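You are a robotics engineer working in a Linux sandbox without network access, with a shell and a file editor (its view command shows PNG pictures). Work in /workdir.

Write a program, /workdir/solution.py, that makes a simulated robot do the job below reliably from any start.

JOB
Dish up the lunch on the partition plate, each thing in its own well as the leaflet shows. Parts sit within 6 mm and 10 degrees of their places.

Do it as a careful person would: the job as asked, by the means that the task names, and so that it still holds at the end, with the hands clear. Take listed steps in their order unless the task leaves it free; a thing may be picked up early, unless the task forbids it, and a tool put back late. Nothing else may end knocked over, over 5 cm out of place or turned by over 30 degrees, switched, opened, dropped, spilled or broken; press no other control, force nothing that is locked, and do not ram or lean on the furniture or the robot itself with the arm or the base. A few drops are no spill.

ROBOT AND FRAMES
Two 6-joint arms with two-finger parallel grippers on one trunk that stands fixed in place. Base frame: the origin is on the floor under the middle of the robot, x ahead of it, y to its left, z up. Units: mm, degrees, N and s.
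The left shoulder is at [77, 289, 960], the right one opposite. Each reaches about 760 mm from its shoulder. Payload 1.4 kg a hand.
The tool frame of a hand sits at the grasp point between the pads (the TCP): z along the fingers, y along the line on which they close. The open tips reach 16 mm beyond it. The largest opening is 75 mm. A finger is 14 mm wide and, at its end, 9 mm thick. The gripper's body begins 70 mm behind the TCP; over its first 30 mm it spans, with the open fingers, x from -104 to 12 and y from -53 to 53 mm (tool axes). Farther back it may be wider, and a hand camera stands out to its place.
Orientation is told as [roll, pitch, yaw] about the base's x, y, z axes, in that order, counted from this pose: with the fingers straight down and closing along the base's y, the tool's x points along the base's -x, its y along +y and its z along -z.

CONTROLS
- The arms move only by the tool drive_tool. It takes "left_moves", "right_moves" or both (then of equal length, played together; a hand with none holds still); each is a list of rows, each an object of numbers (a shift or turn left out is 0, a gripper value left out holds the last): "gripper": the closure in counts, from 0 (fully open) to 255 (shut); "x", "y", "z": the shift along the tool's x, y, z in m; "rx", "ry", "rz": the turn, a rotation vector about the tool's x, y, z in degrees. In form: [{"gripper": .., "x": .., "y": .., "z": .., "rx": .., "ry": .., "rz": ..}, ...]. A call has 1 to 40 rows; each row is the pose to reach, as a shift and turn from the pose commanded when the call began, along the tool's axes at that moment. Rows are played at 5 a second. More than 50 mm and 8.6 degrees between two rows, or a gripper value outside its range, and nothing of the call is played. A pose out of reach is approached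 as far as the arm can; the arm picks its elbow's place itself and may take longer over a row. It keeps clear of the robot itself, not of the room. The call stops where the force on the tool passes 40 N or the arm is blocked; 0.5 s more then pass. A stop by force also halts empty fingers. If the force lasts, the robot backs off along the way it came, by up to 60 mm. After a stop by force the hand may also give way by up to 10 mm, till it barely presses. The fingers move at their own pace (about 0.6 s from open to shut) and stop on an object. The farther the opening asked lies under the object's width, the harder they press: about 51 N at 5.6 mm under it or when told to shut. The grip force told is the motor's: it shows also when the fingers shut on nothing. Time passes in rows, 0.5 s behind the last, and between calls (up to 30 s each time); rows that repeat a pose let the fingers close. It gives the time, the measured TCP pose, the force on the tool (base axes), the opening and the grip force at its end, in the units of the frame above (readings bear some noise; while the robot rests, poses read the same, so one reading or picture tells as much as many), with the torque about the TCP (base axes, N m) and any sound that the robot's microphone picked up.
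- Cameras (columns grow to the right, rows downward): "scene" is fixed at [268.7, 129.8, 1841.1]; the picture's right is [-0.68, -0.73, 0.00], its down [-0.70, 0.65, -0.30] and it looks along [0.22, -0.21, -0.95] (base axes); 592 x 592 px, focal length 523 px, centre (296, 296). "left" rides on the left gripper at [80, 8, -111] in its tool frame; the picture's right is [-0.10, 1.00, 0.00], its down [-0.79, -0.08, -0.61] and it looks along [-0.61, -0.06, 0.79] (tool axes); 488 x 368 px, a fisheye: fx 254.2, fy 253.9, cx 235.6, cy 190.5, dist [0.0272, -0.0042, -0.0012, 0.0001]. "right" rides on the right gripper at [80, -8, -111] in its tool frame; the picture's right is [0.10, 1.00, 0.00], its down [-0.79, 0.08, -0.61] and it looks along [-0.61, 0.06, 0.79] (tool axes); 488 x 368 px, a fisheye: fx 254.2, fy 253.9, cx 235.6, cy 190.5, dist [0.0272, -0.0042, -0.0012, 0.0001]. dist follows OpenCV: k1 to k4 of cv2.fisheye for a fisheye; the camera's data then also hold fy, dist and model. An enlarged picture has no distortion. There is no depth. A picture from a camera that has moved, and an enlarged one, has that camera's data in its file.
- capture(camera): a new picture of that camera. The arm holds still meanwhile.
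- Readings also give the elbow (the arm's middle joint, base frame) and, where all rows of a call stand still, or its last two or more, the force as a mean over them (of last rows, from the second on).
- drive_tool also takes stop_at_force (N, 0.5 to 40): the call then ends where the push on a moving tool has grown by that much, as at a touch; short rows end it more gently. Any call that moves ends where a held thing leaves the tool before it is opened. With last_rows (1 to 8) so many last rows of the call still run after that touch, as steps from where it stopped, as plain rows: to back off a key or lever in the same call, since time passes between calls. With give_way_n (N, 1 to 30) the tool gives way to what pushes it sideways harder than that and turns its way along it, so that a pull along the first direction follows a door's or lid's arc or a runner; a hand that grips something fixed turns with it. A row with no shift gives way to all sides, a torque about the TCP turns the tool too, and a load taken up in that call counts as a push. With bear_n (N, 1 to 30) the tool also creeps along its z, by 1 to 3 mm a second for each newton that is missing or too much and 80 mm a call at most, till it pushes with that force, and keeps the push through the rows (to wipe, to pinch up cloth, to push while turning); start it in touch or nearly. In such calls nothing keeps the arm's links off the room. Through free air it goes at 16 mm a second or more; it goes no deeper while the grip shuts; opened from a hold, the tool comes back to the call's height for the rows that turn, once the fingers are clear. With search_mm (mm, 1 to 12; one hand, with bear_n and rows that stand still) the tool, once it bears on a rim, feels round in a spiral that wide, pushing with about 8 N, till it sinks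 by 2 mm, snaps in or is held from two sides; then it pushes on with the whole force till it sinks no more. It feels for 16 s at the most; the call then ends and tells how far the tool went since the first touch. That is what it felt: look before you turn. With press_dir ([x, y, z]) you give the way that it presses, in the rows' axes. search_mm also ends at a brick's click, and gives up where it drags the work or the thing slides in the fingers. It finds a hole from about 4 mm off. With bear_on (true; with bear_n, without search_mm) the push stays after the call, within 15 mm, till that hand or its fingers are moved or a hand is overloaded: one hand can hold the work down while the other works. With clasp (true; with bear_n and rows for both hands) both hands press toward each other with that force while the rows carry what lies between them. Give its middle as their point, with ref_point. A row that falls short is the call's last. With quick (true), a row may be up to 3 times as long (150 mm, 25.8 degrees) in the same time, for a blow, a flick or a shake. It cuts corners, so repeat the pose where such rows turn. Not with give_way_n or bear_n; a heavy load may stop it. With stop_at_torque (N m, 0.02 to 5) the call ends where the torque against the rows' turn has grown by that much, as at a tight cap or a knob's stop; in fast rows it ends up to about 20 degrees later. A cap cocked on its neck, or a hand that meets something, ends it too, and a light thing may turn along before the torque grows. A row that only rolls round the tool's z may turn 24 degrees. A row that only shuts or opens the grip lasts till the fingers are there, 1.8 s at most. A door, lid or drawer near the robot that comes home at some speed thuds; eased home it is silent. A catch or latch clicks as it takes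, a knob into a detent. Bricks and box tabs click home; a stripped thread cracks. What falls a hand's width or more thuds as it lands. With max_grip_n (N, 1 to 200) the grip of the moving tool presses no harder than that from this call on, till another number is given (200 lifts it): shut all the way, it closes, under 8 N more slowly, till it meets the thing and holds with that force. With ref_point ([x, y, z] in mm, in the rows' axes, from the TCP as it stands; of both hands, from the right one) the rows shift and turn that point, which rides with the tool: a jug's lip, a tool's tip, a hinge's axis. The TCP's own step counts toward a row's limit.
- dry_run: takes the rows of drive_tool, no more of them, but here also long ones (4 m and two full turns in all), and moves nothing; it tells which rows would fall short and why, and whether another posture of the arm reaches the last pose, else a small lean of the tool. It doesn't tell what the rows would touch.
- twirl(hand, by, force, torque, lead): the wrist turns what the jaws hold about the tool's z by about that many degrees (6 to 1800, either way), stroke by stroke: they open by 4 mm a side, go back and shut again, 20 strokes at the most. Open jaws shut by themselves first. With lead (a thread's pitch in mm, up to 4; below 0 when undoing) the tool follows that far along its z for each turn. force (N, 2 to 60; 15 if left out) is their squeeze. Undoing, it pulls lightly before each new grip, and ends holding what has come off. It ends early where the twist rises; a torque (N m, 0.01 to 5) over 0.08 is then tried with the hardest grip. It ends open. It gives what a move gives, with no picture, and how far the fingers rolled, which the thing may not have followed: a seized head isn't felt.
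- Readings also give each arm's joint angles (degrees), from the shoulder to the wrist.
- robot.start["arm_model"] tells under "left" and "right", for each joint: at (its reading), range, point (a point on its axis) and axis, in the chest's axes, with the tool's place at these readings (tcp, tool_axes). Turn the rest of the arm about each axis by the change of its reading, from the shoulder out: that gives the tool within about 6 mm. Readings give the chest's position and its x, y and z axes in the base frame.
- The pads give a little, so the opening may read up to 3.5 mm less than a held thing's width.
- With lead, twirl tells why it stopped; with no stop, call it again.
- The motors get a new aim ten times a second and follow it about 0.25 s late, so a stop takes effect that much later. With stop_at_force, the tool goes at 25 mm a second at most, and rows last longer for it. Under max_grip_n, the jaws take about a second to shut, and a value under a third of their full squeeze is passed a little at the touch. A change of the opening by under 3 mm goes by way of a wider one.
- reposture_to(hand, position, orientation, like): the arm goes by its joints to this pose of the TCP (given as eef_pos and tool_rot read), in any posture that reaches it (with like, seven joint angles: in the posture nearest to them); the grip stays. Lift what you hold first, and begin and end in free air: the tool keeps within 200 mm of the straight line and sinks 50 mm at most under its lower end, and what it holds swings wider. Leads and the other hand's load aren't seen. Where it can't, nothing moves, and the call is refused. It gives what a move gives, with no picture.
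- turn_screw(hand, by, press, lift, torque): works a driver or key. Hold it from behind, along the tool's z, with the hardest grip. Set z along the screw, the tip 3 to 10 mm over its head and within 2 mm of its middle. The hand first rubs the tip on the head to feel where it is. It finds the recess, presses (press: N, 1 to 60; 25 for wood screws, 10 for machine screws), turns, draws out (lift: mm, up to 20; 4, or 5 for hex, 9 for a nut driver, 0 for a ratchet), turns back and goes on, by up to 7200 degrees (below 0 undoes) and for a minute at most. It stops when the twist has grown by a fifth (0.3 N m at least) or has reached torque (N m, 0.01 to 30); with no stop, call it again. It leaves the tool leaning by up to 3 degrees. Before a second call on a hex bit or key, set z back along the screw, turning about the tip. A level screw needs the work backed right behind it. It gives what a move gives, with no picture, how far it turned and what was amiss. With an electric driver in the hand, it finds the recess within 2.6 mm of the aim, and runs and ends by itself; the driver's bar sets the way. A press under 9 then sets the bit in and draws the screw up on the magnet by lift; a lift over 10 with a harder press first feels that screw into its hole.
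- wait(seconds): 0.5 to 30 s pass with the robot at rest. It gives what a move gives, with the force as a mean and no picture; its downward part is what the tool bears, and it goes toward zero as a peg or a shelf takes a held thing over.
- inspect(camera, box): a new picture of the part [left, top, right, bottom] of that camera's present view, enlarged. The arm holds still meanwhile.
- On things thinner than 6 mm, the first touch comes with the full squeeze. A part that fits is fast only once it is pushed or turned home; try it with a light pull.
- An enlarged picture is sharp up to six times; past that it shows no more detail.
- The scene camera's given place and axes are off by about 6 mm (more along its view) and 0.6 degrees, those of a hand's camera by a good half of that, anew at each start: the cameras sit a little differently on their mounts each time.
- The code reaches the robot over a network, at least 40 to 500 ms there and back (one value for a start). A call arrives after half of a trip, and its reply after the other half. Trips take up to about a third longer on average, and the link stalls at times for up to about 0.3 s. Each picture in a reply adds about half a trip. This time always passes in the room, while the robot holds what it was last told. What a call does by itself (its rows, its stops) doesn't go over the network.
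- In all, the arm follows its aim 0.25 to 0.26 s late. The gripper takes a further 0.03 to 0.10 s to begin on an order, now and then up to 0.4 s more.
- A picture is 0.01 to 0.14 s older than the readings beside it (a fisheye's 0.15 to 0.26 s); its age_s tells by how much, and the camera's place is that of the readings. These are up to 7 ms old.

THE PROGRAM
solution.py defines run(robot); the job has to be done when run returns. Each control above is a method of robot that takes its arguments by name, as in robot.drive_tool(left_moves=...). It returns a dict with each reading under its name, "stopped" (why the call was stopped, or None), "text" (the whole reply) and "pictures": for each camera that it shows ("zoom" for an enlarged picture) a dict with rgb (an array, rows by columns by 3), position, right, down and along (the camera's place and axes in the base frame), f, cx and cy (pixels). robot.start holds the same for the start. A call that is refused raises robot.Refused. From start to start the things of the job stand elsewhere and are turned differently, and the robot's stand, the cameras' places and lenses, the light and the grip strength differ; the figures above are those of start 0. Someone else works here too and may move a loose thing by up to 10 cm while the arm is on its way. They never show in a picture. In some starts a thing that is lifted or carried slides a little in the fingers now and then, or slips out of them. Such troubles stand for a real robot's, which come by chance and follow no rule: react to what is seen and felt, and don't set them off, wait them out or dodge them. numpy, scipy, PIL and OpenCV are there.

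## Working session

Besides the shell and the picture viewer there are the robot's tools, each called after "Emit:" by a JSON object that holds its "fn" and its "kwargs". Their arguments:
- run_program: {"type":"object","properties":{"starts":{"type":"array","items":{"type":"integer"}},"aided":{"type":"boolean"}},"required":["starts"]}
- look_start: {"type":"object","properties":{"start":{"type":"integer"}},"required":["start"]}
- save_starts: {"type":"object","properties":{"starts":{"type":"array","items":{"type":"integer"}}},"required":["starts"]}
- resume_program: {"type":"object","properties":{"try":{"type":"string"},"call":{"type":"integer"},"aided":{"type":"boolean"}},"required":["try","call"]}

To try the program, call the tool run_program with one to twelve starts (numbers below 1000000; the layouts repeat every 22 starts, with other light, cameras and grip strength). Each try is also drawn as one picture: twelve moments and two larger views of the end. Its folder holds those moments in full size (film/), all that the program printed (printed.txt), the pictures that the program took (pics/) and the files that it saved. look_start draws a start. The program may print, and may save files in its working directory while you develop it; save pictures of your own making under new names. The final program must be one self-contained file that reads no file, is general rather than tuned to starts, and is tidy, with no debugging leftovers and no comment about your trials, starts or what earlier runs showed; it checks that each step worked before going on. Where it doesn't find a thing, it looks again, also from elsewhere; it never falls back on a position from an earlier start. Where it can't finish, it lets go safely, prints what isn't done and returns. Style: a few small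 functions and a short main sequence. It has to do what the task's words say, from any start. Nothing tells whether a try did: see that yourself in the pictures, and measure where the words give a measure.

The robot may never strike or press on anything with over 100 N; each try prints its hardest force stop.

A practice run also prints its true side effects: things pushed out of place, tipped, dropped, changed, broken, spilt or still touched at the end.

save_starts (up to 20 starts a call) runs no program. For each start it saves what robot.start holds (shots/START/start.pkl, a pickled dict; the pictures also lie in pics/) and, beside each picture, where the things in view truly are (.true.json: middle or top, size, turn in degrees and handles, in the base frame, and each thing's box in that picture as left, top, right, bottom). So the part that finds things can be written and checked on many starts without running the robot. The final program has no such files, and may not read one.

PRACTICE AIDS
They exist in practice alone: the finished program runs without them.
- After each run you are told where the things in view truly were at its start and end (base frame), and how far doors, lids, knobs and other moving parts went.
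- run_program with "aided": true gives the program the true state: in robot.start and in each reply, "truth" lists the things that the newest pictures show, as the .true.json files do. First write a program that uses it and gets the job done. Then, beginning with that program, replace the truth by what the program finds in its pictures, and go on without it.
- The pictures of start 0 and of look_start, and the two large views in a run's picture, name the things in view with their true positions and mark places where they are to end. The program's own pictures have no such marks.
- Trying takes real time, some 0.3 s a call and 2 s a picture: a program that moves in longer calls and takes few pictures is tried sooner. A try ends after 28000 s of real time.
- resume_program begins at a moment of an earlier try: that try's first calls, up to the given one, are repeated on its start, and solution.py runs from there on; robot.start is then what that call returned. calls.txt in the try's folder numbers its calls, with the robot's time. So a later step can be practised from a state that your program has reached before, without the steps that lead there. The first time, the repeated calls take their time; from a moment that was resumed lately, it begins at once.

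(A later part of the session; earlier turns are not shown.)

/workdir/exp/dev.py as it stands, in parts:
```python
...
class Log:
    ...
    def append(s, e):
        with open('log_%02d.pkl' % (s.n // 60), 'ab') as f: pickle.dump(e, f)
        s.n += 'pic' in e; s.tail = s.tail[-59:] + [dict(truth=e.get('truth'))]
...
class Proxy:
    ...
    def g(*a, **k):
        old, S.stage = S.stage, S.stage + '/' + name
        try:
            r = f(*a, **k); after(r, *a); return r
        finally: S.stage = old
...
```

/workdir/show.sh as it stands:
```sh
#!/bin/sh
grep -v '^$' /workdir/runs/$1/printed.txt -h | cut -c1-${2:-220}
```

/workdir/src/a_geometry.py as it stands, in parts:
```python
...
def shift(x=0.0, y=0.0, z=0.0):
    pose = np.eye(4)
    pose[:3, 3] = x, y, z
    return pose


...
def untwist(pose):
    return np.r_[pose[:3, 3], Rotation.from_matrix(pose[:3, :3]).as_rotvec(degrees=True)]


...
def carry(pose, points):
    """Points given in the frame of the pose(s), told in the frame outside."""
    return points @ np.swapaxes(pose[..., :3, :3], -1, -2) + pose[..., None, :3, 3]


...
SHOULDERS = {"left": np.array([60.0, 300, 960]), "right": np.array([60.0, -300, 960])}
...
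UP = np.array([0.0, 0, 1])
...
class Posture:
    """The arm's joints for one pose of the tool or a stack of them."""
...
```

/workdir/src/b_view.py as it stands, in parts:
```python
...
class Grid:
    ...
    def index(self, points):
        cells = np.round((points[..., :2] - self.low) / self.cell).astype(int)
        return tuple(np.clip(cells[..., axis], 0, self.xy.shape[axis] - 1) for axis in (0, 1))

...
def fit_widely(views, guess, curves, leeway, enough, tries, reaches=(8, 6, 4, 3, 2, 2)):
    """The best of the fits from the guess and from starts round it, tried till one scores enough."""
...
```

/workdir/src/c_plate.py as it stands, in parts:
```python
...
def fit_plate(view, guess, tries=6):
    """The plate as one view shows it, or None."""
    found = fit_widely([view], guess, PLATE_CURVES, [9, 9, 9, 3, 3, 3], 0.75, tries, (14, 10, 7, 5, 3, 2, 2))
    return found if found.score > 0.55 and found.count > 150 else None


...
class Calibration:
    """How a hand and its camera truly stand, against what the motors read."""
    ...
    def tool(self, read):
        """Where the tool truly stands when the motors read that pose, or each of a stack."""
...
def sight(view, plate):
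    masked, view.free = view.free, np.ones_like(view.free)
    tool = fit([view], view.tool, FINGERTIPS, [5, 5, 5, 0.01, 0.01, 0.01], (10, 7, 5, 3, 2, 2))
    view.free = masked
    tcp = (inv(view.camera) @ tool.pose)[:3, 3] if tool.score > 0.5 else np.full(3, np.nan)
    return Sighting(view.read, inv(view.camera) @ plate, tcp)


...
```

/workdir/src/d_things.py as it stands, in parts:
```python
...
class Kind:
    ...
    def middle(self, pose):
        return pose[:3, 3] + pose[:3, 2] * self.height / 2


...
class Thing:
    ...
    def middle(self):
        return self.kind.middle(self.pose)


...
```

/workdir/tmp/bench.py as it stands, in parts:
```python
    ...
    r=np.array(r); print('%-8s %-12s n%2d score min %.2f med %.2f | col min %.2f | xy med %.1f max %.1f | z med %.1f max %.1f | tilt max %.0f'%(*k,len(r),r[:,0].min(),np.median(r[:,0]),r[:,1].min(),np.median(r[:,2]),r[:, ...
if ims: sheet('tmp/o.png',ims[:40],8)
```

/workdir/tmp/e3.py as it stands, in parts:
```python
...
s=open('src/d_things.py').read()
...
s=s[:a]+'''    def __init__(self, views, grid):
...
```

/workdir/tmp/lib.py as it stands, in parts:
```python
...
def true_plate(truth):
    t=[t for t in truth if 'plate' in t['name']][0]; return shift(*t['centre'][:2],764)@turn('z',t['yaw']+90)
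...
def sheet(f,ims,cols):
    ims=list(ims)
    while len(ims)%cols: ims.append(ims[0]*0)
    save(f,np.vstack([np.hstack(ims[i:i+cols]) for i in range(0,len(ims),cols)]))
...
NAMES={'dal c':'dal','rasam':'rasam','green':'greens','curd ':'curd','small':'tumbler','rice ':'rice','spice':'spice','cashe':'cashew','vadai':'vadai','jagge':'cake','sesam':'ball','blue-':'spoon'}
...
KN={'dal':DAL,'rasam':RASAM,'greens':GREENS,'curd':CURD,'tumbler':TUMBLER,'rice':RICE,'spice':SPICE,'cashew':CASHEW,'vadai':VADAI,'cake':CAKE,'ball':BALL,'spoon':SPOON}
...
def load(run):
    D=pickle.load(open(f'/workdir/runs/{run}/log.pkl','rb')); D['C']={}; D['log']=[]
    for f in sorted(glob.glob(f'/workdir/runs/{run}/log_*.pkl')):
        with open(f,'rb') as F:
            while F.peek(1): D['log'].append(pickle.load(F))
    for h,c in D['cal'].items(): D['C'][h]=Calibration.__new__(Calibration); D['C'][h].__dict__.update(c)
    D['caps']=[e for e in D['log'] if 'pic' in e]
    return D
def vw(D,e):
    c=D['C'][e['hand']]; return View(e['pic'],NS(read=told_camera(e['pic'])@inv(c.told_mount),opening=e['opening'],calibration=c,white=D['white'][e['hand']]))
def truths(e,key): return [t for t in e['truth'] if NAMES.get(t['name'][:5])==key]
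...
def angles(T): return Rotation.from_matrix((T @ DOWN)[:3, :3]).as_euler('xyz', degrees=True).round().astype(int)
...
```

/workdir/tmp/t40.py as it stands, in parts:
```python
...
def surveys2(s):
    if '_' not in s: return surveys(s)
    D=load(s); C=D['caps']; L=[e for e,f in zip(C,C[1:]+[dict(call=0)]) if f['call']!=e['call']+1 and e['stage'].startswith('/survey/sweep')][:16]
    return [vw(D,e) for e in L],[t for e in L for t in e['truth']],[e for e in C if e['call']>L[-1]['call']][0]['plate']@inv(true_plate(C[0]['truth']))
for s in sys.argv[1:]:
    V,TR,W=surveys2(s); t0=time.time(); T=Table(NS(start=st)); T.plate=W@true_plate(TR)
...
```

```bash
cd /workdir; export OMP_NUM_THREADS=1; (python3 tmp/t40.py 015_start0 015_start4 015_start6 015_start7 015_start9 015_start11 > tmp/o1.txt 2>&1 &  python3 tmp/t40.py 014_start3 014_start5 014_start12 014_start13 014_start14 014_start15 > tmp/o2.txt 2>&1; wait); cat tmp/o1.txt tmp/o2.txt; ls runs/014_start3
```

```text
015_start0 spice 0.43 [10 -2 -1] t0/0 | cashe NONE | jagge 0.32 [-3 -2  1] t0/0 | vadai 0.68 [-1 -1 -1] t0/0 | jagge NONE | spoon NONE | sesam NONE 57s
015_start4  46s
015_start6  48s
015_start7 curd  0.72 [ 2  2 -3] t0/0 | vadai 0.91 [ 2 -5 -5] t18/18 | sesam 0.66 [ 0 -3 -4] t0/0 | sesam 0.63 [-1 -3 -2] t0/0 56s
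015_start9  51s
015_start11  40s
Traceback (most recent call last):
  File "/workdir/tmp/t40.py", line 8, in <module>
    V,TR,W=surveys2(s); t0=time.time(); T=Table(NS(start=st)); T.plate=W@true_plate(TR)
           ~~~~~~~~^^^
  File "/workdir/tmp/t40.py", line 5, in surveys2
    D=load(s); C=D['caps']; L=[e for e,f in zip(C,C[1:]+[dict(call=0)]) if f['call']!=e['call']+1 and e['stage'].startswith('/survey/sweep')][:16]
  File "<string>", line 46, in load
FileNotFoundError: [Errno 2] No such file or directory: '/workdir/runs/014_start3/log.pkl'
printed.txt
solution.py
```

```bash
cd /workdir; export OMP_NUM_THREADS=1; ./show.sh 015_start0 200 | sed -n 1,32p; cat > tmp/t62.py <<'EOF'
src=open('tmp/t40.py').read(); exec(src[:src.index('for s in sys.argv')])
V,TR,W=surveys2(sys.argv[1])
for v in V: print(v.arm.calibration.hand, v.tool[:3,3], angles(v.tool))
sheet('tmp/o.png',[cv2.resize(v.lens['rgb'],None,fx=.75,fy=.75,interpolation=cv2.INTER_AREA) for v in V],4)
EOF
python3 tmp/t62.py 015_start0
```

```text
[76 186s] sweep
[81 234s] located spice powder cup 1.03 [ 601.9 -304.7  761.1] t0 err [ 0.3 -2.6 -1.9] t0
[85 252s] located cashew cup 1.04 [ 595.3 -471.3  760.1] t0 err [-1.  -5.4 -2.9] t0
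[89 265s] located jaggery cake 0.81 [ 370.5 -423.9  759.4] t0 err [-3.5 -1.9  1.4] t0
[123 323s] sweep
[128 343s] located jaggery cake 0.65 [ 506.7 -295.   762.2] t18 err [-0.2 -1.2  4.2] t0
[132 358s] located spoon 0.89 [ 543.  -378.3  757. ] t0 err [-2.4 -3.7  0. ] t0
[165 418s] sweep
[170 437s]   not seen sesame ball
[178 458s]   not seen sesame ball
[182 474s]   not seen sesame ball
[218 539s] sweep
[223 561s] located sesame ball 0.89 [ 438.1 -351.2  769.1] t0 err [-4.5 -1.8  4.3] t0
[223 561s] plate [516.9 -48.2 763.3   0.1   0.2  -2.4] [('left', 14, array([-3.1, -0.3, -0.6,  1.8,  0.9,  3. ])), ('right', 12, array([-3.3,  0.2,  0.2,  9.4,  2.2, -1.7]))]
    dal cup 1.00 [535.2 348.6 767.4] t0 err [ 5.   0.  -1.9] t0
    rasam cup 0.85 [406.2 206.7 768.5] t0 err [ 2.9  0.1 -0.8] t0
    greens cup 1.01 [538.4 217.6 769.3] t0 err [ 2.5 -2.6  0.3] t0
    curd cup 0.98 [429.  348.3 767.4] t0 err [ 5.   1.4 -2.3] t0
    tumbler 0.94 [771.8 201.8 764.1] t84 err [ 3.3 -2.9 -1.1] t85
    rice bowl 0.84 [712.6 317.2 769.6] t0 err [ 4.4 -3.  -1.1] t0
    spice powder cup 1.08 [ 601.8 -306.5  761.1] t0 err [-0.8 -5.5 -0.3] t0
    cashew cup 0.95 [ 595.2 -470.3  760.4] t0 err [-2.7 -5.4 -0.7] t0
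    vadai 0.89 [ 352.7 -307.4  757.9] t0 err [-2.4  1.3 -0.3] t0
    jaggery cake 0.85 [ 371.9 -425.3  756.2] t0 err [-3.6 -3.6 -0.6] t0
    vadai 0.92 [ 483.2 -462.7  754. ] t0 err [-1.7 -1.4 -3.4] t0
    jaggery cake 0.92 [ 505.1 -296.   758.8] t0 err [-2.7 -3.   2.1] t0
    spoon 0.89 [ 543.  -378.3  757. ] t0 err [-3.6 -4.6  1.6] t0
    sesame ball 0.95 [ 376.4 -495.3  757.4] t0 err [-4.   0.7  2.8] t0
    sesame ball 0.89 [ 438.1 -351.2  769.1] t0 err [-4.5 -1.8  4.3] t0
[229 584s] located tumbler 0.96 [771.4 201.8 764.6] t83 err [ 2.8 -2.9 -0.6] t85
[229 584s]   plan left [737.7 200.  769.5] [  2.5 -54.8   0.8] rest [-21.8  34.7  13.2] -75
[231 597s]   aim [ 1.2 -1.5 -0.7]
right [ 320.54 -403.41  926.11] [ 0  5 -1]
right [ 437.5  -407.51  929.8 ] [ 0  0 -1]
right [ 545.58 -409.43  932.14] [  0 -16  -2]
right [ 639.14 -411.19  898.64] [  1 -37  -2]
right [ 643.22 -194.28  901.9 ] [  0 -38  -1]
right [ 541.14 -196.51  932.04] [  0 -15  -1]
right [ 440.56 -193.63  930.01] [ 0  0 -1]
right [ 321.77 -194.52  926.16] [ 0  5 -2]
left [336.75 326.09 930.81] [ 0  5 -2]
left [452.46 323.86 930.2 ] [ 0  0 -2]
left [556.58 319.6  931.04] [  0 -15  -1]
left [650.6  318.92 900.74] [  0 -38  -2]
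left [633.75 101.89 901.5 ] [  0 -38  -1]
left [516.3  116.32 930.58] [  0 -15  -1]
left [413.41 118.07 929.89] [ 0  0 -2]
left [330.67 106.77 930.69] [ 0  5 -1]
```

View /workdir/tmp/o.png

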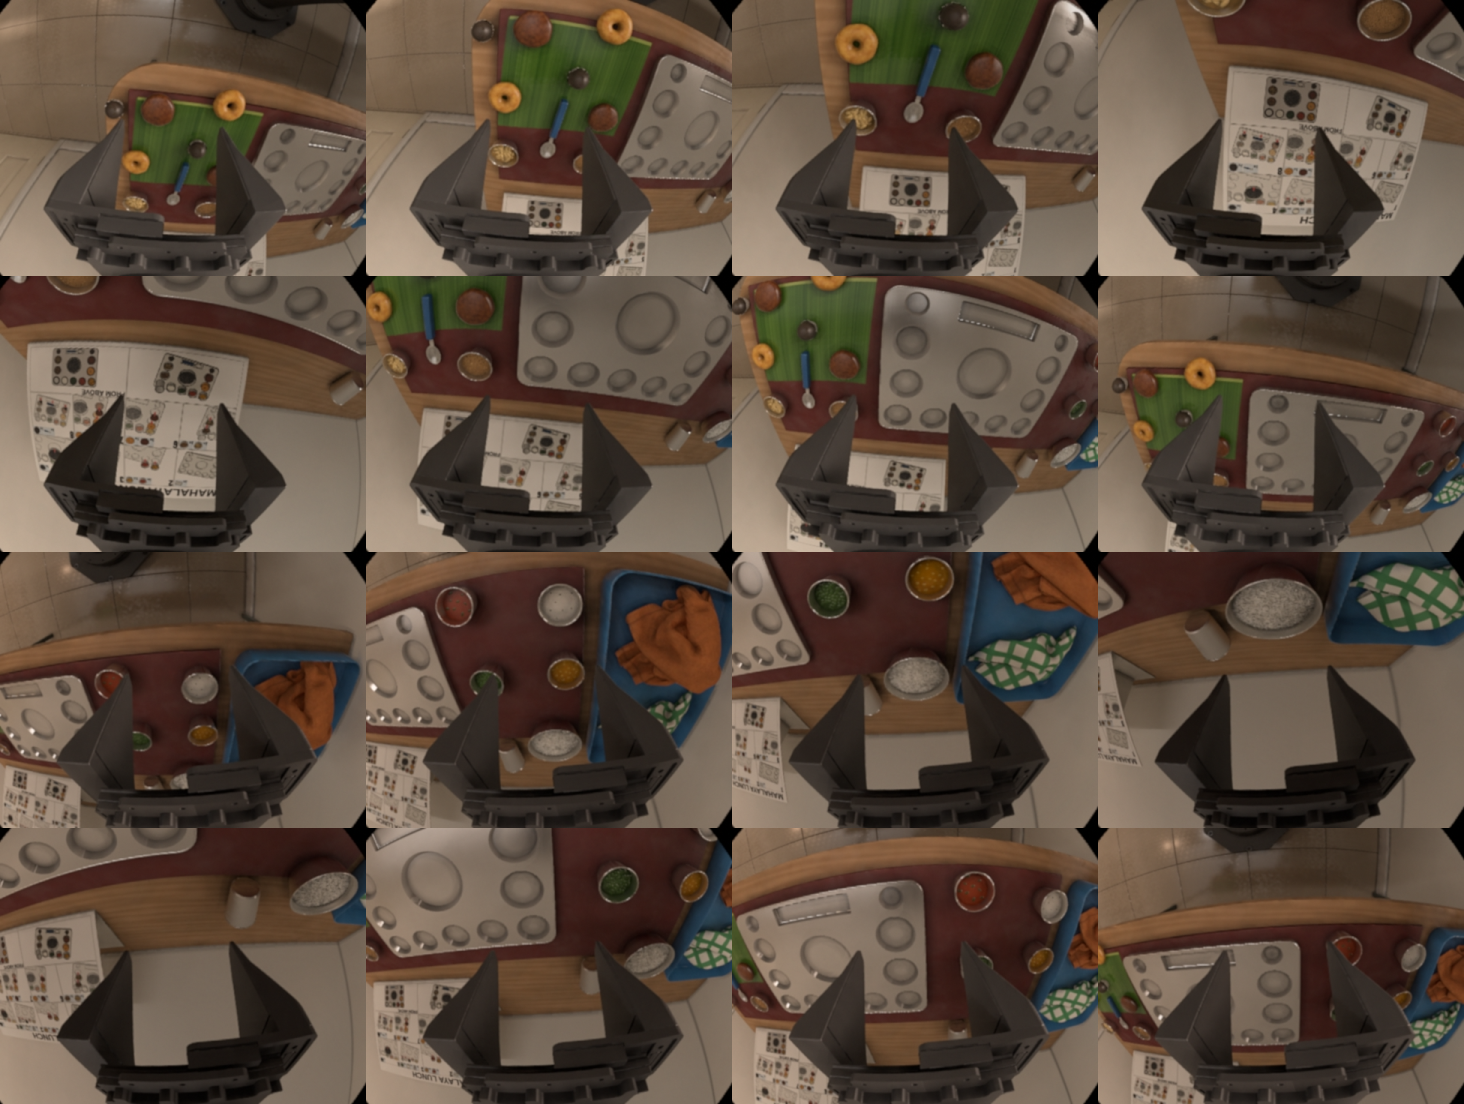

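```bash
cd /workdir; export OMP_NUM_THREADS=1; cat > tmp/t63.py <<'EOF'
exec(open('tmp/lib.py').read())
D=load(sys.argv[1]); C=D['caps']; hand=sys.argv[2]; lim=int(sys.argv[3])
W=None; plate=[e for e in D['log'] if e['call']>=78][0]['plate']; W=plate@inv(true_plate(C[0]['truth']))
for e,n in zip(C,C[1:]):
    if e['call']>lim or e['hand']!=hand: continue
    v=vw(D,e); f=fit_plate(v,plate,6); s=''
    if f: s+='plate %.2f %s'%(f.score,untwist(inv(plate)@f.pose).round(1))
    for t in truths(e,'vadai')+truths(e,'spice'):
        k=KN[NAMES[t['name'][:5]]]; c=carry(W,np.array([t['centre']]))[0]; g=fit_widely([v],shift(*c-UP*k.height/2),k.curves,[8,8,.01,.01,.01,.01],.8,8)
        if g.score>.6 and g.count>30: s+=' %s%s'%(k.name[0],(k.middle(g.pose)-c)[:2].round().astype(int))
    P=Posture(hand,v.read)
    print(e['call'],'*' if n['call']==e['call']+1 else ' ',e['stage'][-9:],v.tool[:3,3].round(),angles(v.tool),'p%.0f'%P.pitch,'age %.2f'%e['pic'].get('age_s',0),s)
EOF
python3 tmp/t63.py 015_start0 right 92
```

```text
22   /survey [357. -98. 930.] [-2  0  9] p64 age 0.17 plate 0.88 [-0.5  0.5  1.1 -0.  -0.2  0.1] v[0 1] s[ 1 -1]
24   /survey [ 387. -189.  928.] [0 0 8] p61 age 0.17 plate 0.89 [-0.2 -1.5  0.8  0.1  0.  -0.1] v[-1  0] v[-2 -2]
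26   /survey [ 302. -152.  929.] [-1  0  9] p57 age 0.17 plate 0.83 [-1.2 -0.5  1.6 -0.1 -0.3  0.1] v[ 1 -1] v[ 3 -6]
28   /survey [391. -62. 929.] [-2  0  9] p72 age 0.17 plate 0.92 [ 1.3  2.   1.6 -0.  -0.2  0.1] v[2 1] s[ 4 -1]
30   /survey [489. -65. 875.] [ -2  -1 100] p69 age 0.20 plate 0.83 [ 6.2  4.2  0.7 -0.   0.7 -0.2]
32   /survey [430. -32. 864.] [  0 -14  66] p43 age 0.19 plate 0.84 [-0.4  1.9 -0.3  0.1  0.1  0. ]
34   /survey [468. -77. 875.] [ 0 -3 29] p68 age 0.17 plate 0.87 [ 8.   4.3  1.6 -0.   0.6 -0.2] s[8 2]
36   /survey [474. -73. 876.] [  0   0 -41] p69 age 0.18 plate 0.88 [ 9.1  2.7  1.8 -0.2 -0.  -0.2] v[ 7 -1]
38   /survey [ 484. -134.  866.] [  0 -15  -8] p43 age 0.19 plate 0.84 [ 0.9 -1.3 -1.1 -0.1 -0.  -0.1] s[-1 -2]
40   /survey [519. -50. 854.] [  0 -40  29] p2 age 0.18 plate 0.74 [-1.9  1.  -1.3 -0.1  0.   0.1]
42   /survey [ 410. -108.  887.] [  0 -25  28] p23 age 0.19 plate 0.79 [-0.6 -2.2  0.8 -0.1 -0.1 -0.2] s[ 1 -4]
44   vey/sweep [ 321. -403.  926.] [ 0  5 -1] p60 age 0.17 plate 0.62 [-3.5 -4.3  3.1  0.2  0.3 -0.2] v[-3  0] v[-4 -3]
46   vey/sweep [ 437. -408.  930.] [ 0  0 -1] p68 age 0.18 plate 0.70 [ 0.8 -0.9  1.3  0.4 -0.  -0. ] v[1 1] v[0 0]
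48   vey/sweep [ 546. -409.  932.] [  0 -16  -2] p64 age 0.20  s[-26   7]
50 * vey/sweep [ 639. -411.  899.] [  1 -37  -2] p29 age 0.17  s[ 5 -4]
51   vey/sweep [ 639. -411.  899.] [  1 -37  -2] p29 age 0.18  s[ 7 -3]
53   vey/sweep [ 643. -194.  902.] [  0 -38  -1] p30 age 0.17 
55   vey/sweep [ 541. -197.  932.] [  0 -15  -1] p65 age 0.18 plate 0.83 [15.4  3.8  5.4 -0.1  0.2  0. ] s[19  0]
57   vey/sweep [ 441. -194.  930.] [ 0  0 -1] p69 age 0.19 plate 0.85 [-27.2  -6.2 -23.2  -1.1   4.5   0.1] v[-31   6]
59   vey/sweep [ 322. -195.  926.] [ 0  5 -2] p61 age 0.19 plate 0.87 [-3.  -0.2  1.  -0.1  0.2  0.2] v[-2  0] v[-1 -2]
79   ey/locate [ 556. -297.  886.] [-17 -19  42] p30 age 0.17 plate 0.77 [-1.7 -0.7 -0.5  0.1  0.4  0.2] s[-3 -1]
81   ey/locate [ 578. -308.  862.] [ 16 -19 -43] p30 age 0.18  s[-1 -3]
83   ey/locate [ 558. -448.  877.] [-16 -19  25] p33 age 0.19 plate 0.63 [ 0.8 -6.4  1.2  0.1  0.  -0.1] s[-1 -6]
85   ey/locate [ 551. -451.  876.] [ 20 -22 -61] p22 age 0.19  v[-3 -3]
87   ey/locate [ 382. -415.  863.] [ 0  0 18] p47 age 0.19 plate 0.64 [-3.  -1.3  1.8  0.4  0.2  0.1] v[-2  1] s[-2 -1]
89   ey/locate [ 382. -434.  865.] [  0   0 -61] p47 age 0.18  s[-3 -5]
91   ate/sweep [ 336. -449.  929.] [  0   5 -30] p64 age 0.17 plate 0.66 [-1.4 -3.   1.4  0.4 -0.  -0.1] v[-2 -1] v[-4 -2] s[-3 -4]
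```

```bash
cd /workdir; export OMP_NUM_THREADS=1; cat > tmp/t64.py <<'EOF'
exec(open('tmp/lib.py').read())
D=load(sys.argv[1]); L=D['log']; hand=sys.argv[2]; lim=int(sys.argv[3])
plate=[e for e in D['log'] if e['call']>=78][0]['plate']; last=None
for e in L:
    if e['call']>lim: break
    if 'r' in e: last=e; continue
    if e['hand']!=hand or not (e['stage'].endswith('sweep') or e['call']<60): continue
    v=vw(D,e); f=fit_plate(v,plate,8)
    if not f: continue
    r=last['r']; err=untwist(inv(v.tool)@plate@inv(f.pose)@v.tool)
    print(e['call'],np.round(r[hand+'_joint angles']).astype(int),'F',np.round(r[hand+'_contact_force']).astype(int),np.round(r[hand+'_torque'],1),'toolerr',err.round(1))
print(D['start']['arm_model'][hand])
EOF
python3 tmp/t64.py 015_start0 right 220
```

```text
22 [36 29  0 77 64 94 26] F [1 0 0] [ 0. -0.  0.] toolerr [-0.9 -0.7  0.6 -0.1  0.2  0. ]
24 [21 26  0 82 61 92 11] F [1 0 0] [ 0.  0. -0.] toolerr [-0.6  1.5  0.7  0.1 -0.  -0.1]
26 [ 33  12   0 100  57  94  22] F [1 0 0] [-0.  0.  0.] toolerr [-1.8  0.3  0.8 -0.2  0.2  0.1]
28 [38 42  0 56 72 94 27] F [1 1 1] [ 0. -0. -0.] toolerr [ 1.2 -1.6  1.3 -0.1  0.2  0.1]
30 [ 37  58   0  40  69  92 -65] F [-3 -1  0] [ 0.1 -0.1  0. ] toolerr [ 2.7  8.3  0.8  0.7  0.1 -0.2]
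32 [ 39  41   0  72  43  85 -27] F [3 2 0] [-0.   0.  -0.1] toolerr [ 1.3 -0.9 -0.6  0.1  0.1  0. ]
34 [32 57  0 40 68 92  2] F [-1 -2 -2] [ 0.1 -0.1  0. ] toolerr [10.2  0.8  1.7  0.3 -0.5 -0.3]
36 [27 55  0 45 69 92 67] F [2 0 1] [-0.  0.  0.] toolerr [ 4.9 -8.1  1.9 -0.1  0.2 -0.2]
38 [25 40  0 73 43 99 30] F [-1  0  0] [-0.  0.  0.] toolerr [ 0.5  1.  -1.1 -0.1  0.  -0.1]
40 [32 35  0 92  2 92  2] F [-1  0  0] [-0.  0. -0.] toolerr [-1.6 -2.  -0.3  0.  -0.1  0.1]
42 [ 32  18   0 104  22  92   2] F [1 1 0] [0. 0. 0.] toolerr [-1.4  0.9  1.3 -0.2  0.1 -0.1]
44 [-15  16   0  98  60  93 -15] F [0 0 0] [ 0. -0. -0.] toolerr [-4.3  4.2  2.4  0.2 -0.3 -0.2]
46 [-11  37   0  64  68  93 -11] F [-2  0 -1] [ 0. -0.  0.] toolerr [ 0.8  2.1 -0.9  0.4 -0.   0. ]
55 [16 51  0 39 65 96 15] F [-1  0 -2] [ 0. -0.  0.] toolerr [17.  -3.7  1.2 -0.1 -0.2  0.1]
57 [18 39  0 62 69 92 17] F [2 1 0] [ 0.  0. -0.] toolerr [-12.3   2.5 -16.6  -1.   -4.5   0.1]
59 [22 16  0 98 60 91 22] F [1 0 1] [0. 0. 0.] toolerr [-2.   0.5  1.8 -0.1 -0.2  0.2]
91 [-25  23   0  87  64  92   4] F [1 0 0] [-0.  -0.  -0.1] toolerr [-0.4  4.6 -1.7  0.4 -0.2 -0.1]
93 [-18  43   0  54  72  92  10] F [-2  1  0] [ 0. -0.  0.] toolerr [ 4.9  2.3 -2.4  0.7 -0.  -0.1]
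101 [ 12  52   0  38  66 102  39] F [1 1 0] [ 0.  -0.1  0. ] toolerr [16.9 -8.6  1.5 -0.1  0.  -0.2]
104 [10 36  0 65 68 92 39] F [0 0 0] [-0. -0.  0.] toolerr [ -9.3   8.6 -17.6  -2.5  -3.6  -0.1]
106 [ 11  14   0 100  60  89  39] F [ 0 -1  0] [ 0.  0. -0.] toolerr [-1.3  1.9  1.2 -0.  -0.1 -0. ]
134 [-25  24   0  87  64  92   3] F [ 1 -1  0] [ 0. -0.  0.] toolerr [-1.2  4.2 -1.9  0.4 -0.  -0.2]
136 [-18  43   0  54  72  92  10] F [-1  1  0] [-0.  0. -0.] toolerr [ 4.4  2.5 -3.1  0.6 -0.1 -0.1]
144 [ 12  52   0  37  66 102  39] F [1 0 1] [-0.  -0.1  0. ] toolerr [17.4 -9.1  1.6 -0.3 -0.2 -0.2]
148 [11 14  0 99 60 89 39] F [1 0 0] [-0.  0. -0.] toolerr [-1.8  2.   1.  -0.1 -0.1  0. ]
187 [ -5  37   0  65  67  92 -37] F [-2  0  0] [ 0. -0. -0.] toolerr [ 0.8  2.7 -0.5  0.6 -0.1  0.2]
192 [-10  57   0  39  43  68 -34] F [-2  1  0] [-0.  0. -0.] toolerr [13.3 20.3 -5.2  0.3 -0.  -0.4]
194 [ 14  58   0  40  35  80 -14] F [-2 -1  0] [ 0. -0.  0.] toolerr [16.1  7.2 -9.2  0.2 -0.2 -0.1]
196 [ 18  52   0  37  65  88 -13] F [-2  0  0] [ 0. -0. -0.] toolerr [20.   5.4  1.4  0.1  0.   0.1]
197 [ 18  52   0  37  65  88 -13] F [-2  0  0] [ 0. -0. -0.] toolerr [19.2  5.1  1.1  0.2 -0.2  0. ]
199 [23 42  0 56 71 92 -9] F [2 0 1] [-0.  0. -0.] toolerr [-10.7  -2.5 -16.6   1.1  -4.5   0.1]
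201 [30 22  0 89 64 92 -2] F [ 0 -1  0] [-0.  0. -0.] toolerr [-1.8 -1.9 -0.1 -0.5  0.   0.1]
{'at': [-40.65, 3.47, 0.0, 97.42, 78.99, 90.47, -41.19], 'range': [[-148.0, 173.0], [-88.0, 118.0], [0.0, 0.0], [2.0, 175.0], [-88.0, 88.0], [2.0, 178.0], [-118.0, 118.0]], 'point': [[60.0, -300.0, -40.9], [75.2, -313.0, 0.0], [75.2, -313.0, 0.0], [87.3, -323.4, 263.5], [278.5, -487.5, 276.2], [308.5, -513.4, 202.2], [278.4, -487.9, 166.9]], 'axis': [[0.0, 0.0, 1.0], [0.6514, 0.7587, 0.0], [0.0, 0.0, 0.0], [0.6514, 0.7587, 0.0], [0.6514, 0.7587, 0.0], [-0.7587, 0.6514, -0.002], [-0.0038, -0.0075, -1.0]], 'slides': [False, False, False, False, False, False, False], 'tcp': [233.9, -489.3, 36.0], 'tool_axes': [[-1.0, -0.0093, 0.0038], [-0.0094, 0.9999, -0.0075], [-0.0038, -0.0075, -1.0]]}
```

```bash
cd /workdir; export OMP_NUM_THREADS=1; cat > tmp/t65.py <<'EOF'
exec(open('tmp/lib.py').read())
for run in sys.argv[1:]:
  D=load(run); L=D['log']
  for hand in SHOULDERS:
    plate=[e for e in D['log'] if e['call']>=78][0]['plate']; last=None; out=[]; prev=99
    for e,n in zip(L,L[1:]):
        if e['call']>230: break
        if 'r' in e: last=e; continue
        if 'pic' in n or e['hand']!=hand or not (e['stage'].endswith('sweep') or e['call']<60): continue
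        q=last['r'][hand+'_joint angles']
        if q[3]<50 or prev<50:
            v=vw(D,e); f=fit_plate(v,plate,8)
            if f:
                err=untwist(inv(v.tool)@plate@inv(f.pose)@v.tool); out.append('%d:e%.0f/p%.0f %.0fmm %.1f°'%(e['call'],q[3],q[4],norm(err[:3]),norm(err[3:])))
        prev=q[3]
    print(run,hand,D['C'][hand].offsets.round(1),' | '.join(out[:8]))
EOF
(python3 tmp/t65.py 015_start0 015_start4 015_start6 > tmp/o1.txt 2>&1 & python3 tmp/t65.py 015_start7 015_start9 015_start11 > tmp/o2.txt 2>&1; wait); cat tmp/o1.txt tmp/o2.txt
```

```text
015_start0 left [-3.1 -0.3 -0.6  1.8  0.9  3. ] 7:e41/p64 1mm 0.1° | 9:e48/p75 1mm 0.3° | 12:e56/p72 1mm 0.2° | 15:e41/p64 1mm 0.3° | 17:e65/p21 1mm 0.5° | 66:e38/p72 2mm 0.3° | 72:e42/p71 1mm 0.2° | 74:e64/p75 0mm 0.1°
015_start0 right [-3.3  0.2  0.2  9.4  2.2 -1.7] 30:e40/p69 9mm 0.7° | 32:e72/p43 2mm 0.1° | 34:e40/p68 10mm 0.7° | 36:e45/p69 10mm 0.3° | 38:e73/p43 2mm 0.2° | 55:e39/p65 17mm 0.2° | 57:e62/p69 21mm 4.6° | 101:e38/p66 19mm 0.2°
015_start4 left [ 1.8 -0.5 -0.5  2.1 -2.2  2.4] 58:e39/p72 1mm 0.4° | 64:e40/p71 1mm 0.2° | 66:e64/p75 1mm 0.2° | 127:e44/p71 2mm 0.6° | 129:e68/p74 1mm 0.5° | 170:e47/p72 3mm 0.3° | 172:e38/p52 4mm 0.4° | 176:e39/p72 1mm 0.2°
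015_start4 right [ 0.2 -1.  -0.2 -0.3  1.9  4.1] 25:e47/p64 3mm 0.6° | 27:e52/p75 1mm 0.2° | 31:e47/p64 1mm 0.2° | 33:e68/p22 2mm 0.6° | 41:e43/p72 4mm 0.7° | 47:e46/p72 2mm 0.3° | 49:e67/p76 0mm 0.3° | 110:e55/p72 2mm 0.5°
015_start6 left [-0.2 -0.4 -0.2 -0.1  0.5  4.2] 
015_start6 right [-0.4 -0.4 -0.7  0.6  0.4  5.2] 
015_start7 left [ 0.3 -0.7 -0.2 -0.5  1.9 -0.3] 
015_start7 right [ 1.3 -0.9 -0.3 -2.2 -2.1  1. ] 
015_start9 left [-2.  -0.8 -0.8 -2.9  2.9 -0.8] 65:e54/p71 1mm 0.1°
015_start9 right [-1.9 -0.8  0.1 -0.6  1.8  3. ] 
015_start11 left [-0.1 -0.4 -0.5  0.7  1.1  0.6] 
015_start11 right [ 0.3 -1.   0.  -0.5 -0.3 -0.3] 49:e48/p71 1mm 0.3° | 51:e70/p75 1mm 0.2°
```

```bash
cd /workdir; export OMP_NUM_THREADS=1; cat > tmp/t66.py <<'EOF'
exec(open('tmp/lib.py').read())
D=load('015_start0'); L=D['log']; hand='right'
plate=[e for e in D['log'] if e['call']>=78][0]['plate']; last=None
for e in L:
    if e['call']>202: break
    if 'r' in e: last=e; continue
    if e['hand']!=hand or e['call'] not in (22,28,30,32,34,36,40,44,46,55,57,59,93,101,104,187,192,194,196,199): continue
    v=vw(D,e); f=fit_plate(v,plate,8)
    true=plate@inv(f.pose)@v.tool; P,R=Posture(hand,true),Posture(hand,v.read)
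    rise=lambda P: np.degrees(np.arctan2((P.elbow-P.shoulder)@P.out,(P.elbow-P.shoulder)[2]))
    print(e['call'],'read st %.0f sh %.1f el %.1f p %.1f | true-read st %.1f sh %.1f el %.1f p %.1f'%(R.stretch,rise(R),R.bend,R.pitch,P.stretch-R.stretch,rise(P)-rise(R),P.bend-R.bend,P.pitch-R.pitch),np.round(last['r'][hand+'_joint angles'],1), 'tool-in-read',untwist(inv(v.read)@true).round(1))
EOF
python3 tmp/t66.py
```

```text
22 read st 439 sh 29.1 el 63.3 p 63.8 | true-read st -2.8 sh 0.9 el 1.2 p 8.8 [35.9 29.2  0.  77.  63.8 94.4 25.6] tool-in-read [ 32.4 -35.    0.3   2.7  10.9   1. ]
28 read st 482 sh 42.2 el 42.1 p 72.0 | true-read st -4.7 sh 0.1 el 2.8 p 8.1 [37.5 42.3  0.  55.8 72.  94.4 27. ] tool-in-read [ 32.5 -39.1   1.9   3.1  10.9   1.1]
30 read st 503 sh 57.6 el 26.1 p 69.3 | true-read st -13.3 sh -4.1 el 10.9 p 3.6 [ 36.8  57.6   0.   39.9  69.1  92.1 -64.7] tool-in-read [ 43.9  41.9   5.9 -10.    3.1   1.1]
32 read st 450 sh 40.7 el 58.5 p 43.5 | true-read st -3.6 sh 0.6 el 1.6 p 8.8 [ 39.4  40.6   0.   72.3  43.4  85.3 -27. ] tool-in-read [55.   1.7 -3.5 -5.8  8.9  2.5]
34 read st 502 sh 57.2 el 26.6 p 68.2 | true-read st -14.5 sh -4.4 el 11.5 p 3.3 [32.1 57.4  0.  40.1 68.3 92.1  1.6] tool-in-read [ 56.3 -23.1   0.4  -1.2  10.5   1.1]
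36 read st 497 sh 54.8 el 31.4 p 69.3 | true-read st -11.7 sh -2.8 el 8.5 p 5.2 [27.4 54.9  0.  45.1 69.4 92.2 67.2] tool-in-read [  2.2 -58.4   4.6   9.2   6.3   1.2]
40 read st 401 sh 34.9 el 78.2 p 2.5 | true-read st -2.0 sh 1.0 el 0.7 p 9.4 [32.1 35.   0.  91.8  2.5 92.3  1.6] tool-in-read [ 52.  -29.9  -6.1   0.3  11.1   0.5]
44 read st 382 sh 15.5 el 84.4 p 60.4 | true-read st -3.0 sh 1.2 el 1.0 p 8.0 [-14.8  15.5   0.   98.2  60.3  93.4 -14.8] tool-in-read [40.9  3.6  1.1 -4.7  9.4  1. ]
46 read st 467 sh 37.1 el 50.4 p 67.8 | true-read st -3.3 sh 0.4 el 1.7 p 8.6 [-10.8  37.2   0.   64.2  67.7  92.6 -11. ] tool-in-read [47.4 -7.8 -1.  -3.7 10.2  1.3]
55 read st 504 sh 50.8 el 25.2 p 64.7 | true-read st -20.1 sh -6.5 el 15.7 p 1.6 [15.6 51.   0.  38.6 64.8 95.6 15. ] tool-in-read [ 57.2 -39.5  -0.3   1.7  11.    0.6]
57 read st 472 sh 38.7 el 48.0 p 69.3 | true-read st 0.4 sh -1.0 el -0.2 p 7.4 [17.5 38.7  0.  61.7 69.3 92.4 17.3] tool-in-read [ 21.1 -28.7 -14.3   0.3   6.4   1.5]
59 read st 384 sh 16.0 el 83.9 p 60.5 | true-read st -3.7 sh 0.9 el 1.2 p 8.2 [21.7 16.1  0.  97.6 60.5 90.7 21.5] tool-in-read [ 33.6 -26.9  -1.    1.7  10.4   1.8]
93 read st 485 sh 43.0 el 40.2 p 71.7 | true-read st -4.3 sh -0.4 el 2.7 p 8.6 [-18.4  43.    0.   54.   71.7  92.1  10. ] tool-in-read [ 43.6 -24.6  -3.2   0.6  11.    1.2]
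101 read st 504 sh 51.5 el 24.6 p 65.7 | true-read st -20.7 sh -6.7 el 16.3 p 1.4 [ 11.6  51.7   0.   38.1  65.8 101.8  38.9] tool-in-read [ 40.1 -57.7   3.7   6.    9.7  -0.8]
104 read st 466 sh 36.3 el 51.1 p 67.6 | true-read st 1.6 sh -0.7 el -0.8 p 8.0 [ 9.9 36.4  0.  64.9 67.5 92.3 38.6] tool-in-read [ 10.2 -32.2 -14.5   2.7   6.1   1.3]
187 read st 465 sh 36.6 el 51.4 p 67.4 | true-read st -5.6 sh -0.3 el 2.8 p 7.9 [ -5.4  36.7   0.   65.1  67.3  92.5 -37.1] tool-in-read [47.6 14.7  1.2 -7.5  7.4  1.5]
192 read st 504 sh 57.2 el 25.0 p 42.9 | true-read st -26.3 sh -8.5 el 19.5 p -0.3 [ -9.5  57.4   0.   38.6  42.9  67.5 -34.4] tool-in-read [ 66.7  25.7 -19.5  -5.2   7.4   4.8]
194 read st 503 sh 57.4 el 25.9 p 35.0 | true-read st -22.1 sh -7.0 el 16.7 p 1.4 [ 13.9  57.5   0.   39.5  35.   80.2 -14. ] tool-in-read [ 72.8  -8.9 -19.8  -2.5  10.1   2.7]
196 read st 506 sh 52.0 el 23.2 p 65.0 | true-read st -22.6 sh -7.7 el 18.1 p 0.6 [ 18.2  52.1   0.   37.1  65.   88.1 -13.1] tool-in-read [71.8 -7.2 -3.6 -3.4 10.3  2. ]
199 read st 482 sh 42.2 el 42.0 p 71.2 | true-read st -1.3 sh -1.5 el 0.8 p 6.9 [23.2 42.2  0.  55.6 71.2 92.2 -8.6] tool-in-read [ 33.7 -16.4 -14.   -2.4   6.    1.5]
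```

```bash
cd /workdir; export OMP_NUM_THREADS=1; cat > tmp/t67.py <<'EOF'
exec(open('tmp/lib.py').read())
for run in sys.argv[1:]:
    D=load(run); plate=[e for e in D['log'] if e['call']>=78][0]['plate']; tp=true_plate(D['caps'][0]['truth'])
    print(run,'true',untwist(tp)[[0,1,5]],'est-true',(untwist(plate)-untwist(tp))[[0,1,5]])
    for h,c in D['C'].items(): print('   ',h,c.offsets.round(1),c.sag.round(2),untwist(inv(c.told_mount)@c.mount).round(1),c.base.round(1))
EOF
python3 tmp/t67.py 015_start0 015_start4 015_start6 015_start7 015_start9 015_start11
```

```text
015_start0 true [543. -30.   0.] est-true [-26.18 -19.02  -2.55]
    left [-3.1 -0.3 -0.6  1.8  0.9  3. ] [0.04 0.1  0.38 0.66] [-2.9  0.5  7.2 -0.2  0.1 -0.1] [-0.2  1.4  0. ]
    right [-3.3  0.2  0.2  9.4  2.2 -1.7] [0.05 0.08 0.35 0.67] [ 3.8 -2.5  0.5 -0.   0.1 -0.1] [ 0.2 -1.4 -3. ]
015_start4 true [490.  70.   0.] est-true [-6.41  8.86  0.94]
    left [ 1.8 -0.5 -0.5  2.1 -2.2  2.4] [0.04 0.12 0.45 0.67] [-3.4  2.4 -1.9  0.   0.1 -0.1] [ 0.1  1.7 -0.2]
    right [ 0.2 -1.  -0.2 -0.3  1.9  4.1] [0.09 0.12 0.52 0.67] [-3.9  0.7  0.3 -0.3  0.1 -0. ] [-0.1 -1.7  0.1]
015_start6 true [390.  20.   0.] est-true [-2.41  1.79 -0.08]
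    left [-0.2 -0.4 -0.2 -0.1  0.5  4.2] [0.04 0.08 0.47 0.66] [ 0.9  0.1 -0.7 -0.4 -0.2  0.3] [-0.   0.5  0.8]
    right [-0.4 -0.4 -0.7  0.6  0.4  5.2] [0.04 0.1  0.48 0.67] [-0.5 -1.3 -4.  -0.2  0.1  0.1] [ 0.  -0.5 -0.6]
015_start7 true [390.  70.   0.] est-true [2.47 4.66 0.89]
    left [ 0.3 -0.7 -0.2 -0.5  1.9 -0.3] [0.05 0.09 0.51 0.67] [-1.4  1.6 -6.8 -0.4  0.1  0.2] [ 0.1 -1.2  0.7]
    right [ 1.3 -0.9 -0.3 -2.2 -2.1  1. ] [0.08 0.1  0.53 0.66] [-0.1 -0.4  0.4 -0.4  0.3  0. ] [-0.1  1.2 -0.1]
015_start9 true [402. -88. -92.] est-true [ 5.18 -4.36 -1.46]
    left [-2.  -0.8 -0.8 -2.9  2.9 -0.8] [0.07 0.11 0.48 0.68] [-0.3 -2.3 -1.2 -0.1 -0.3  0.3] [-0.1  1.6  0.5]
    right [-1.9 -0.8  0.1 -0.6  1.8  3. ] [0.04 0.09 0.5  0.67] [ 1.9 -1.4  4.8 -0.3 -0.2 -0.1] [ 0.1 -1.6  0. ]
015_start11 true [390.  70.   0.] est-true [-2.78  1.81  0.29]
    left [-0.1 -0.4 -0.5  0.7  1.1  0.6] [0.04 0.09 0.44 0.67] [-4.2  0.5  0.1 -0.1  0.1 -0.1] [ 0.  -1.   0.1]
    right [ 0.3 -1.   0.  -0.5 -0.3 -0.3] [0.07 0.11 0.54 0.66] [-3.3  5.5  1.8 -0.4  0.2  0.1] [-0.   1.  -0.1]
```

```bash
cd /workdir; export OMP_NUM_THREADS=1; cat > tmp/t68.py <<'EOF'
exec(open('tmp/lib.py').read())
D=load('015_start0'); L=D['log']
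plate=[e for e in D['log'] if e['call']>=78][0]['plate']; tp=true_plate(D['caps'][0]['truth']); S={h:[] for h in SHOULDERS}
for e,n in zip(L,L[1:]):
    if e['call']>222: break
    if 'r' in e: last=e; continue
    if 'pic' in n: continue
    v=vw(D,e); f=fit_plate(v,plate,8)
    if f: s=sight(v,f.pose); s.call=e['call']; s.q=np.array(last['r'][e['hand']+'_joint angles']); s.F=last['r'][e['hand']+'_contact_force']; S[e['hand']].append(s)
pickle.dump((S,tp,{h:D['C'][h].told_mount for h in S}),open('tmp/s0.pkl','wb'))
EOF
python3 tmp/t68.py; cat > tmp/t69.py <<'EOF'
exec(open('tmp/lib.py').read())
S,tp,M=pickle.load(open('tmp/s0.pkl','rb'))
for h in S:
  for sel in (lambda s:True, lambda s:s.q[3]>50 and s.call not in(57,104,199)):
    U=[s for s in S[h] if sel(s)]
    def errs(x,U):
        c=Calibration(h,M[h],x); T=c.tool(np.array([s.read for s in U]))
        return c,np.array([untwist(inv(t)@tp@inv(c.mount@s.plate)) for s,t in zip(U,T)])
    def f(x):
        c,E=errs(x,U); return np.r_[x,(E/np.repeat([.8,.22],3)).ravel(),np.nan_to_num([inv(c.mount)[:3,3]-s.tcp for s in U]).ravel()]
    x=least_squares(f,np.zeros(19)).x; c,E=errs(x,S[h])
    print(h,len(U),c.offsets,c.sag,untwist(inv(M[h])@c.mount),c.base)
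    print('   ',' | '.join('%d e%.0f %.0f %.1f'%(s.call,s.q[3],norm(e[:3]),norm(e[3:])) for s,e in zip(S[h],E)))
EOF
python3 tmp/t69.py
```

```text
left 36 [-0.55 -0.41 -0.58  1.83  0.62  3.24] [0.05 0.08 0.36 0.64] [-3.62  0.79  7.51 -0.12  0.4  -0.17] [10.53  0.22 -0.2 ]
    3 e77 1 0.4 | 5 e56 1 0.3 | 7 e41 1 0.2 | 9 e48 1 0.3 | 12 e56 1 0.4 | 15 e41 2 0.4 | 17 e65 1 0.4 | 19 e82 2 0.4 | 62 e99 1 0.4 | 64 e65 1 0.4 | 66 e38 2 0.3 | 72 e42 1 0.1 | 74 e64 0 0.1 | 76 e84 1 0.3 | 109 e99 1 0.3 | 119 e50 2 0.3 | 121 e65 1 0.2 | 123 e94 1 0.2 | 151 e99 2 0.4 | 161 e51 1 0.3 | 163 e64 1 0.3 | 165 e94 1 0.2 | 167 e74 1 0.2 | 170 e76 1 0.1 | 173 e73 1 0.0 | 175 e65 2 0.3 | 178 e69 1 0.1 | 180 e74 1 0.2 | 182 e77 0 0.2 | 206 e68 2 0.2 | 208 e44 3 0.3 | 210 e45 2 0.3 | 212 e39 1 0.2 | 214 e40 1 0.1 | 216 e64 1 0.2 | 218 e72 3 0.4
left 26 [-0.48 -0.27 -0.79  1.83  0.62  3.15] [0.06 0.08 0.33 0.67] [-3.35  0.76  7.49 -0.12  0.31 -0.07] [9.69 0.06 0.13]
    3 e77 1 0.4 | 5 e56 1 0.3 | 7 e41 1 0.2 | 9 e48 2 0.3 | 12 e56 1 0.4 | 15 e41 2 0.4 | 17 e65 0 0.4 | 19 e82 2 0.4 | 62 e99 1 0.4 | 64 e65 2 0.3 | 66 e38 2 0.3 | 72 e42 1 0.1 | 74 e64 0 0.1 | 76 e84 1 0.3 | 109 e99 1 0.3 | 119 e50 2 0.3 | 121 e65 1 0.2 | 123 e94 1 0.2 | 151 e99 2 0.3 | 161 e51 1 0.3 | 163 e64 1 0.3 | 165 e94 2 0.2 | 167 e74 1 0.2 | 170 e76 1 0.1 | 173 e73 1 0.0 | 175 e65 2 0.3 | 178 e69 2 0.1 | 180 e74 1 0.2 | 182 e77 0 0.1 | 206 e68 2 0.2 | 208 e44 3 0.3 | 210 e45 3 0.3 | 212 e39 1 0.2 | 214 e40 1 0.1 | 216 e64 1 0.2 | 218 e72 3 0.4
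right 38 [-0.75  0.43 -5.35 14.06  2.15 -1.1 ] [0.05 0.08 2.37 0.7 ] [ 3.46 -3.42  0.03 -0.52  0.38 -0.77] [ 35.13  -1.9  -24.85]
    22 e77 4 0.9 | 24 e82 2 0.6 | 26 e100 4 1.0 | 28 e56 5 0.9 | 30 e40 4 0.9 | 32 e72 4 0.3 | 34 e40 6 0.3 | 36 e45 8 0.8 | 38 e73 1 0.5 | 40 e92 6 1.0 | 42 e104 2 0.5 | 44 e98 6 0.6 | 46 e64 3 0.6 | 55 e39 9 0.4 | 57 e62 22 4.0 | 59 e98 4 0.7 | 79 e77 4 1.0 | 83 e68 7 0.6 | 87 e96 4 0.6 | 91 e87 5 0.8 | 93 e54 3 0.8 | 101 e38 10 0.6 | 104 e65 22 4.0 | 106 e100 3 0.7 | 126 e72 1 0.5 | 128 e70 3 0.5 | 130 e76 2 0.6 | 134 e87 4 0.9 | 136 e54 4 0.8 | 144 e37 11 0.8 | 148 e99 3 0.7 | 187 e65 2 0.7 | 192 e39 14 1.1 | 194 e40 9 1.0 | 197 e37 10 0.3 | 199 e56 22 4.0 | 201 e89 4 1.2 | 221 e80 4 0.6
right 26 [-0.77  0.06 -0.8   9.96  2.19 -1.69] [0.02 0.19 0.65 0.69] [ 4.04 -2.02  0.45  0.11  0.01 -0.3 ] [38.51 -0.56 -7.39]
    22 e77 2 0.3 | 24 e82 1 0.1 | 26 e100 2 0.4 | 28 e56 4 0.3 | 30 e40 10 0.4 | 32 e72 3 0.2 | 34 e40 12 0.5 | 36 e45 11 0.2 | 38 e73 1 0.3 | 40 e92 3 0.3 | 42 e104 1 0.4 | 44 e98 5 0.3 | 46 e64 1 0.2 | 55 e39 17 0.3 | 57 e62 20 4.5 | 59 e98 2 0.3 | 79 e77 1 0.4 | 83 e68 5 0.2 | 87 e96 1 0.2 | 91 e87 4 0.3 | 93 e54 4 0.6 | 101 e38 19 0.3 | 104 e65 21 4.4 | 106 e100 2 0.1 | 126 e72 2 0.1 | 128 e70 2 0.3 | 130 e76 2 0.3 | 134 e87 4 0.4 | 136 e54 4 0.5 | 144 e37 19 0.5 | 148 e99 2 0.2 | 187 e65 2 0.4 | 192 e39 23 0.4 | 194 e40 19 0.3 | 197 e37 20 0.1 | 199 e56 19 4.5 | 201 e89 3 0.7 | 221 e80 2 0.3
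```

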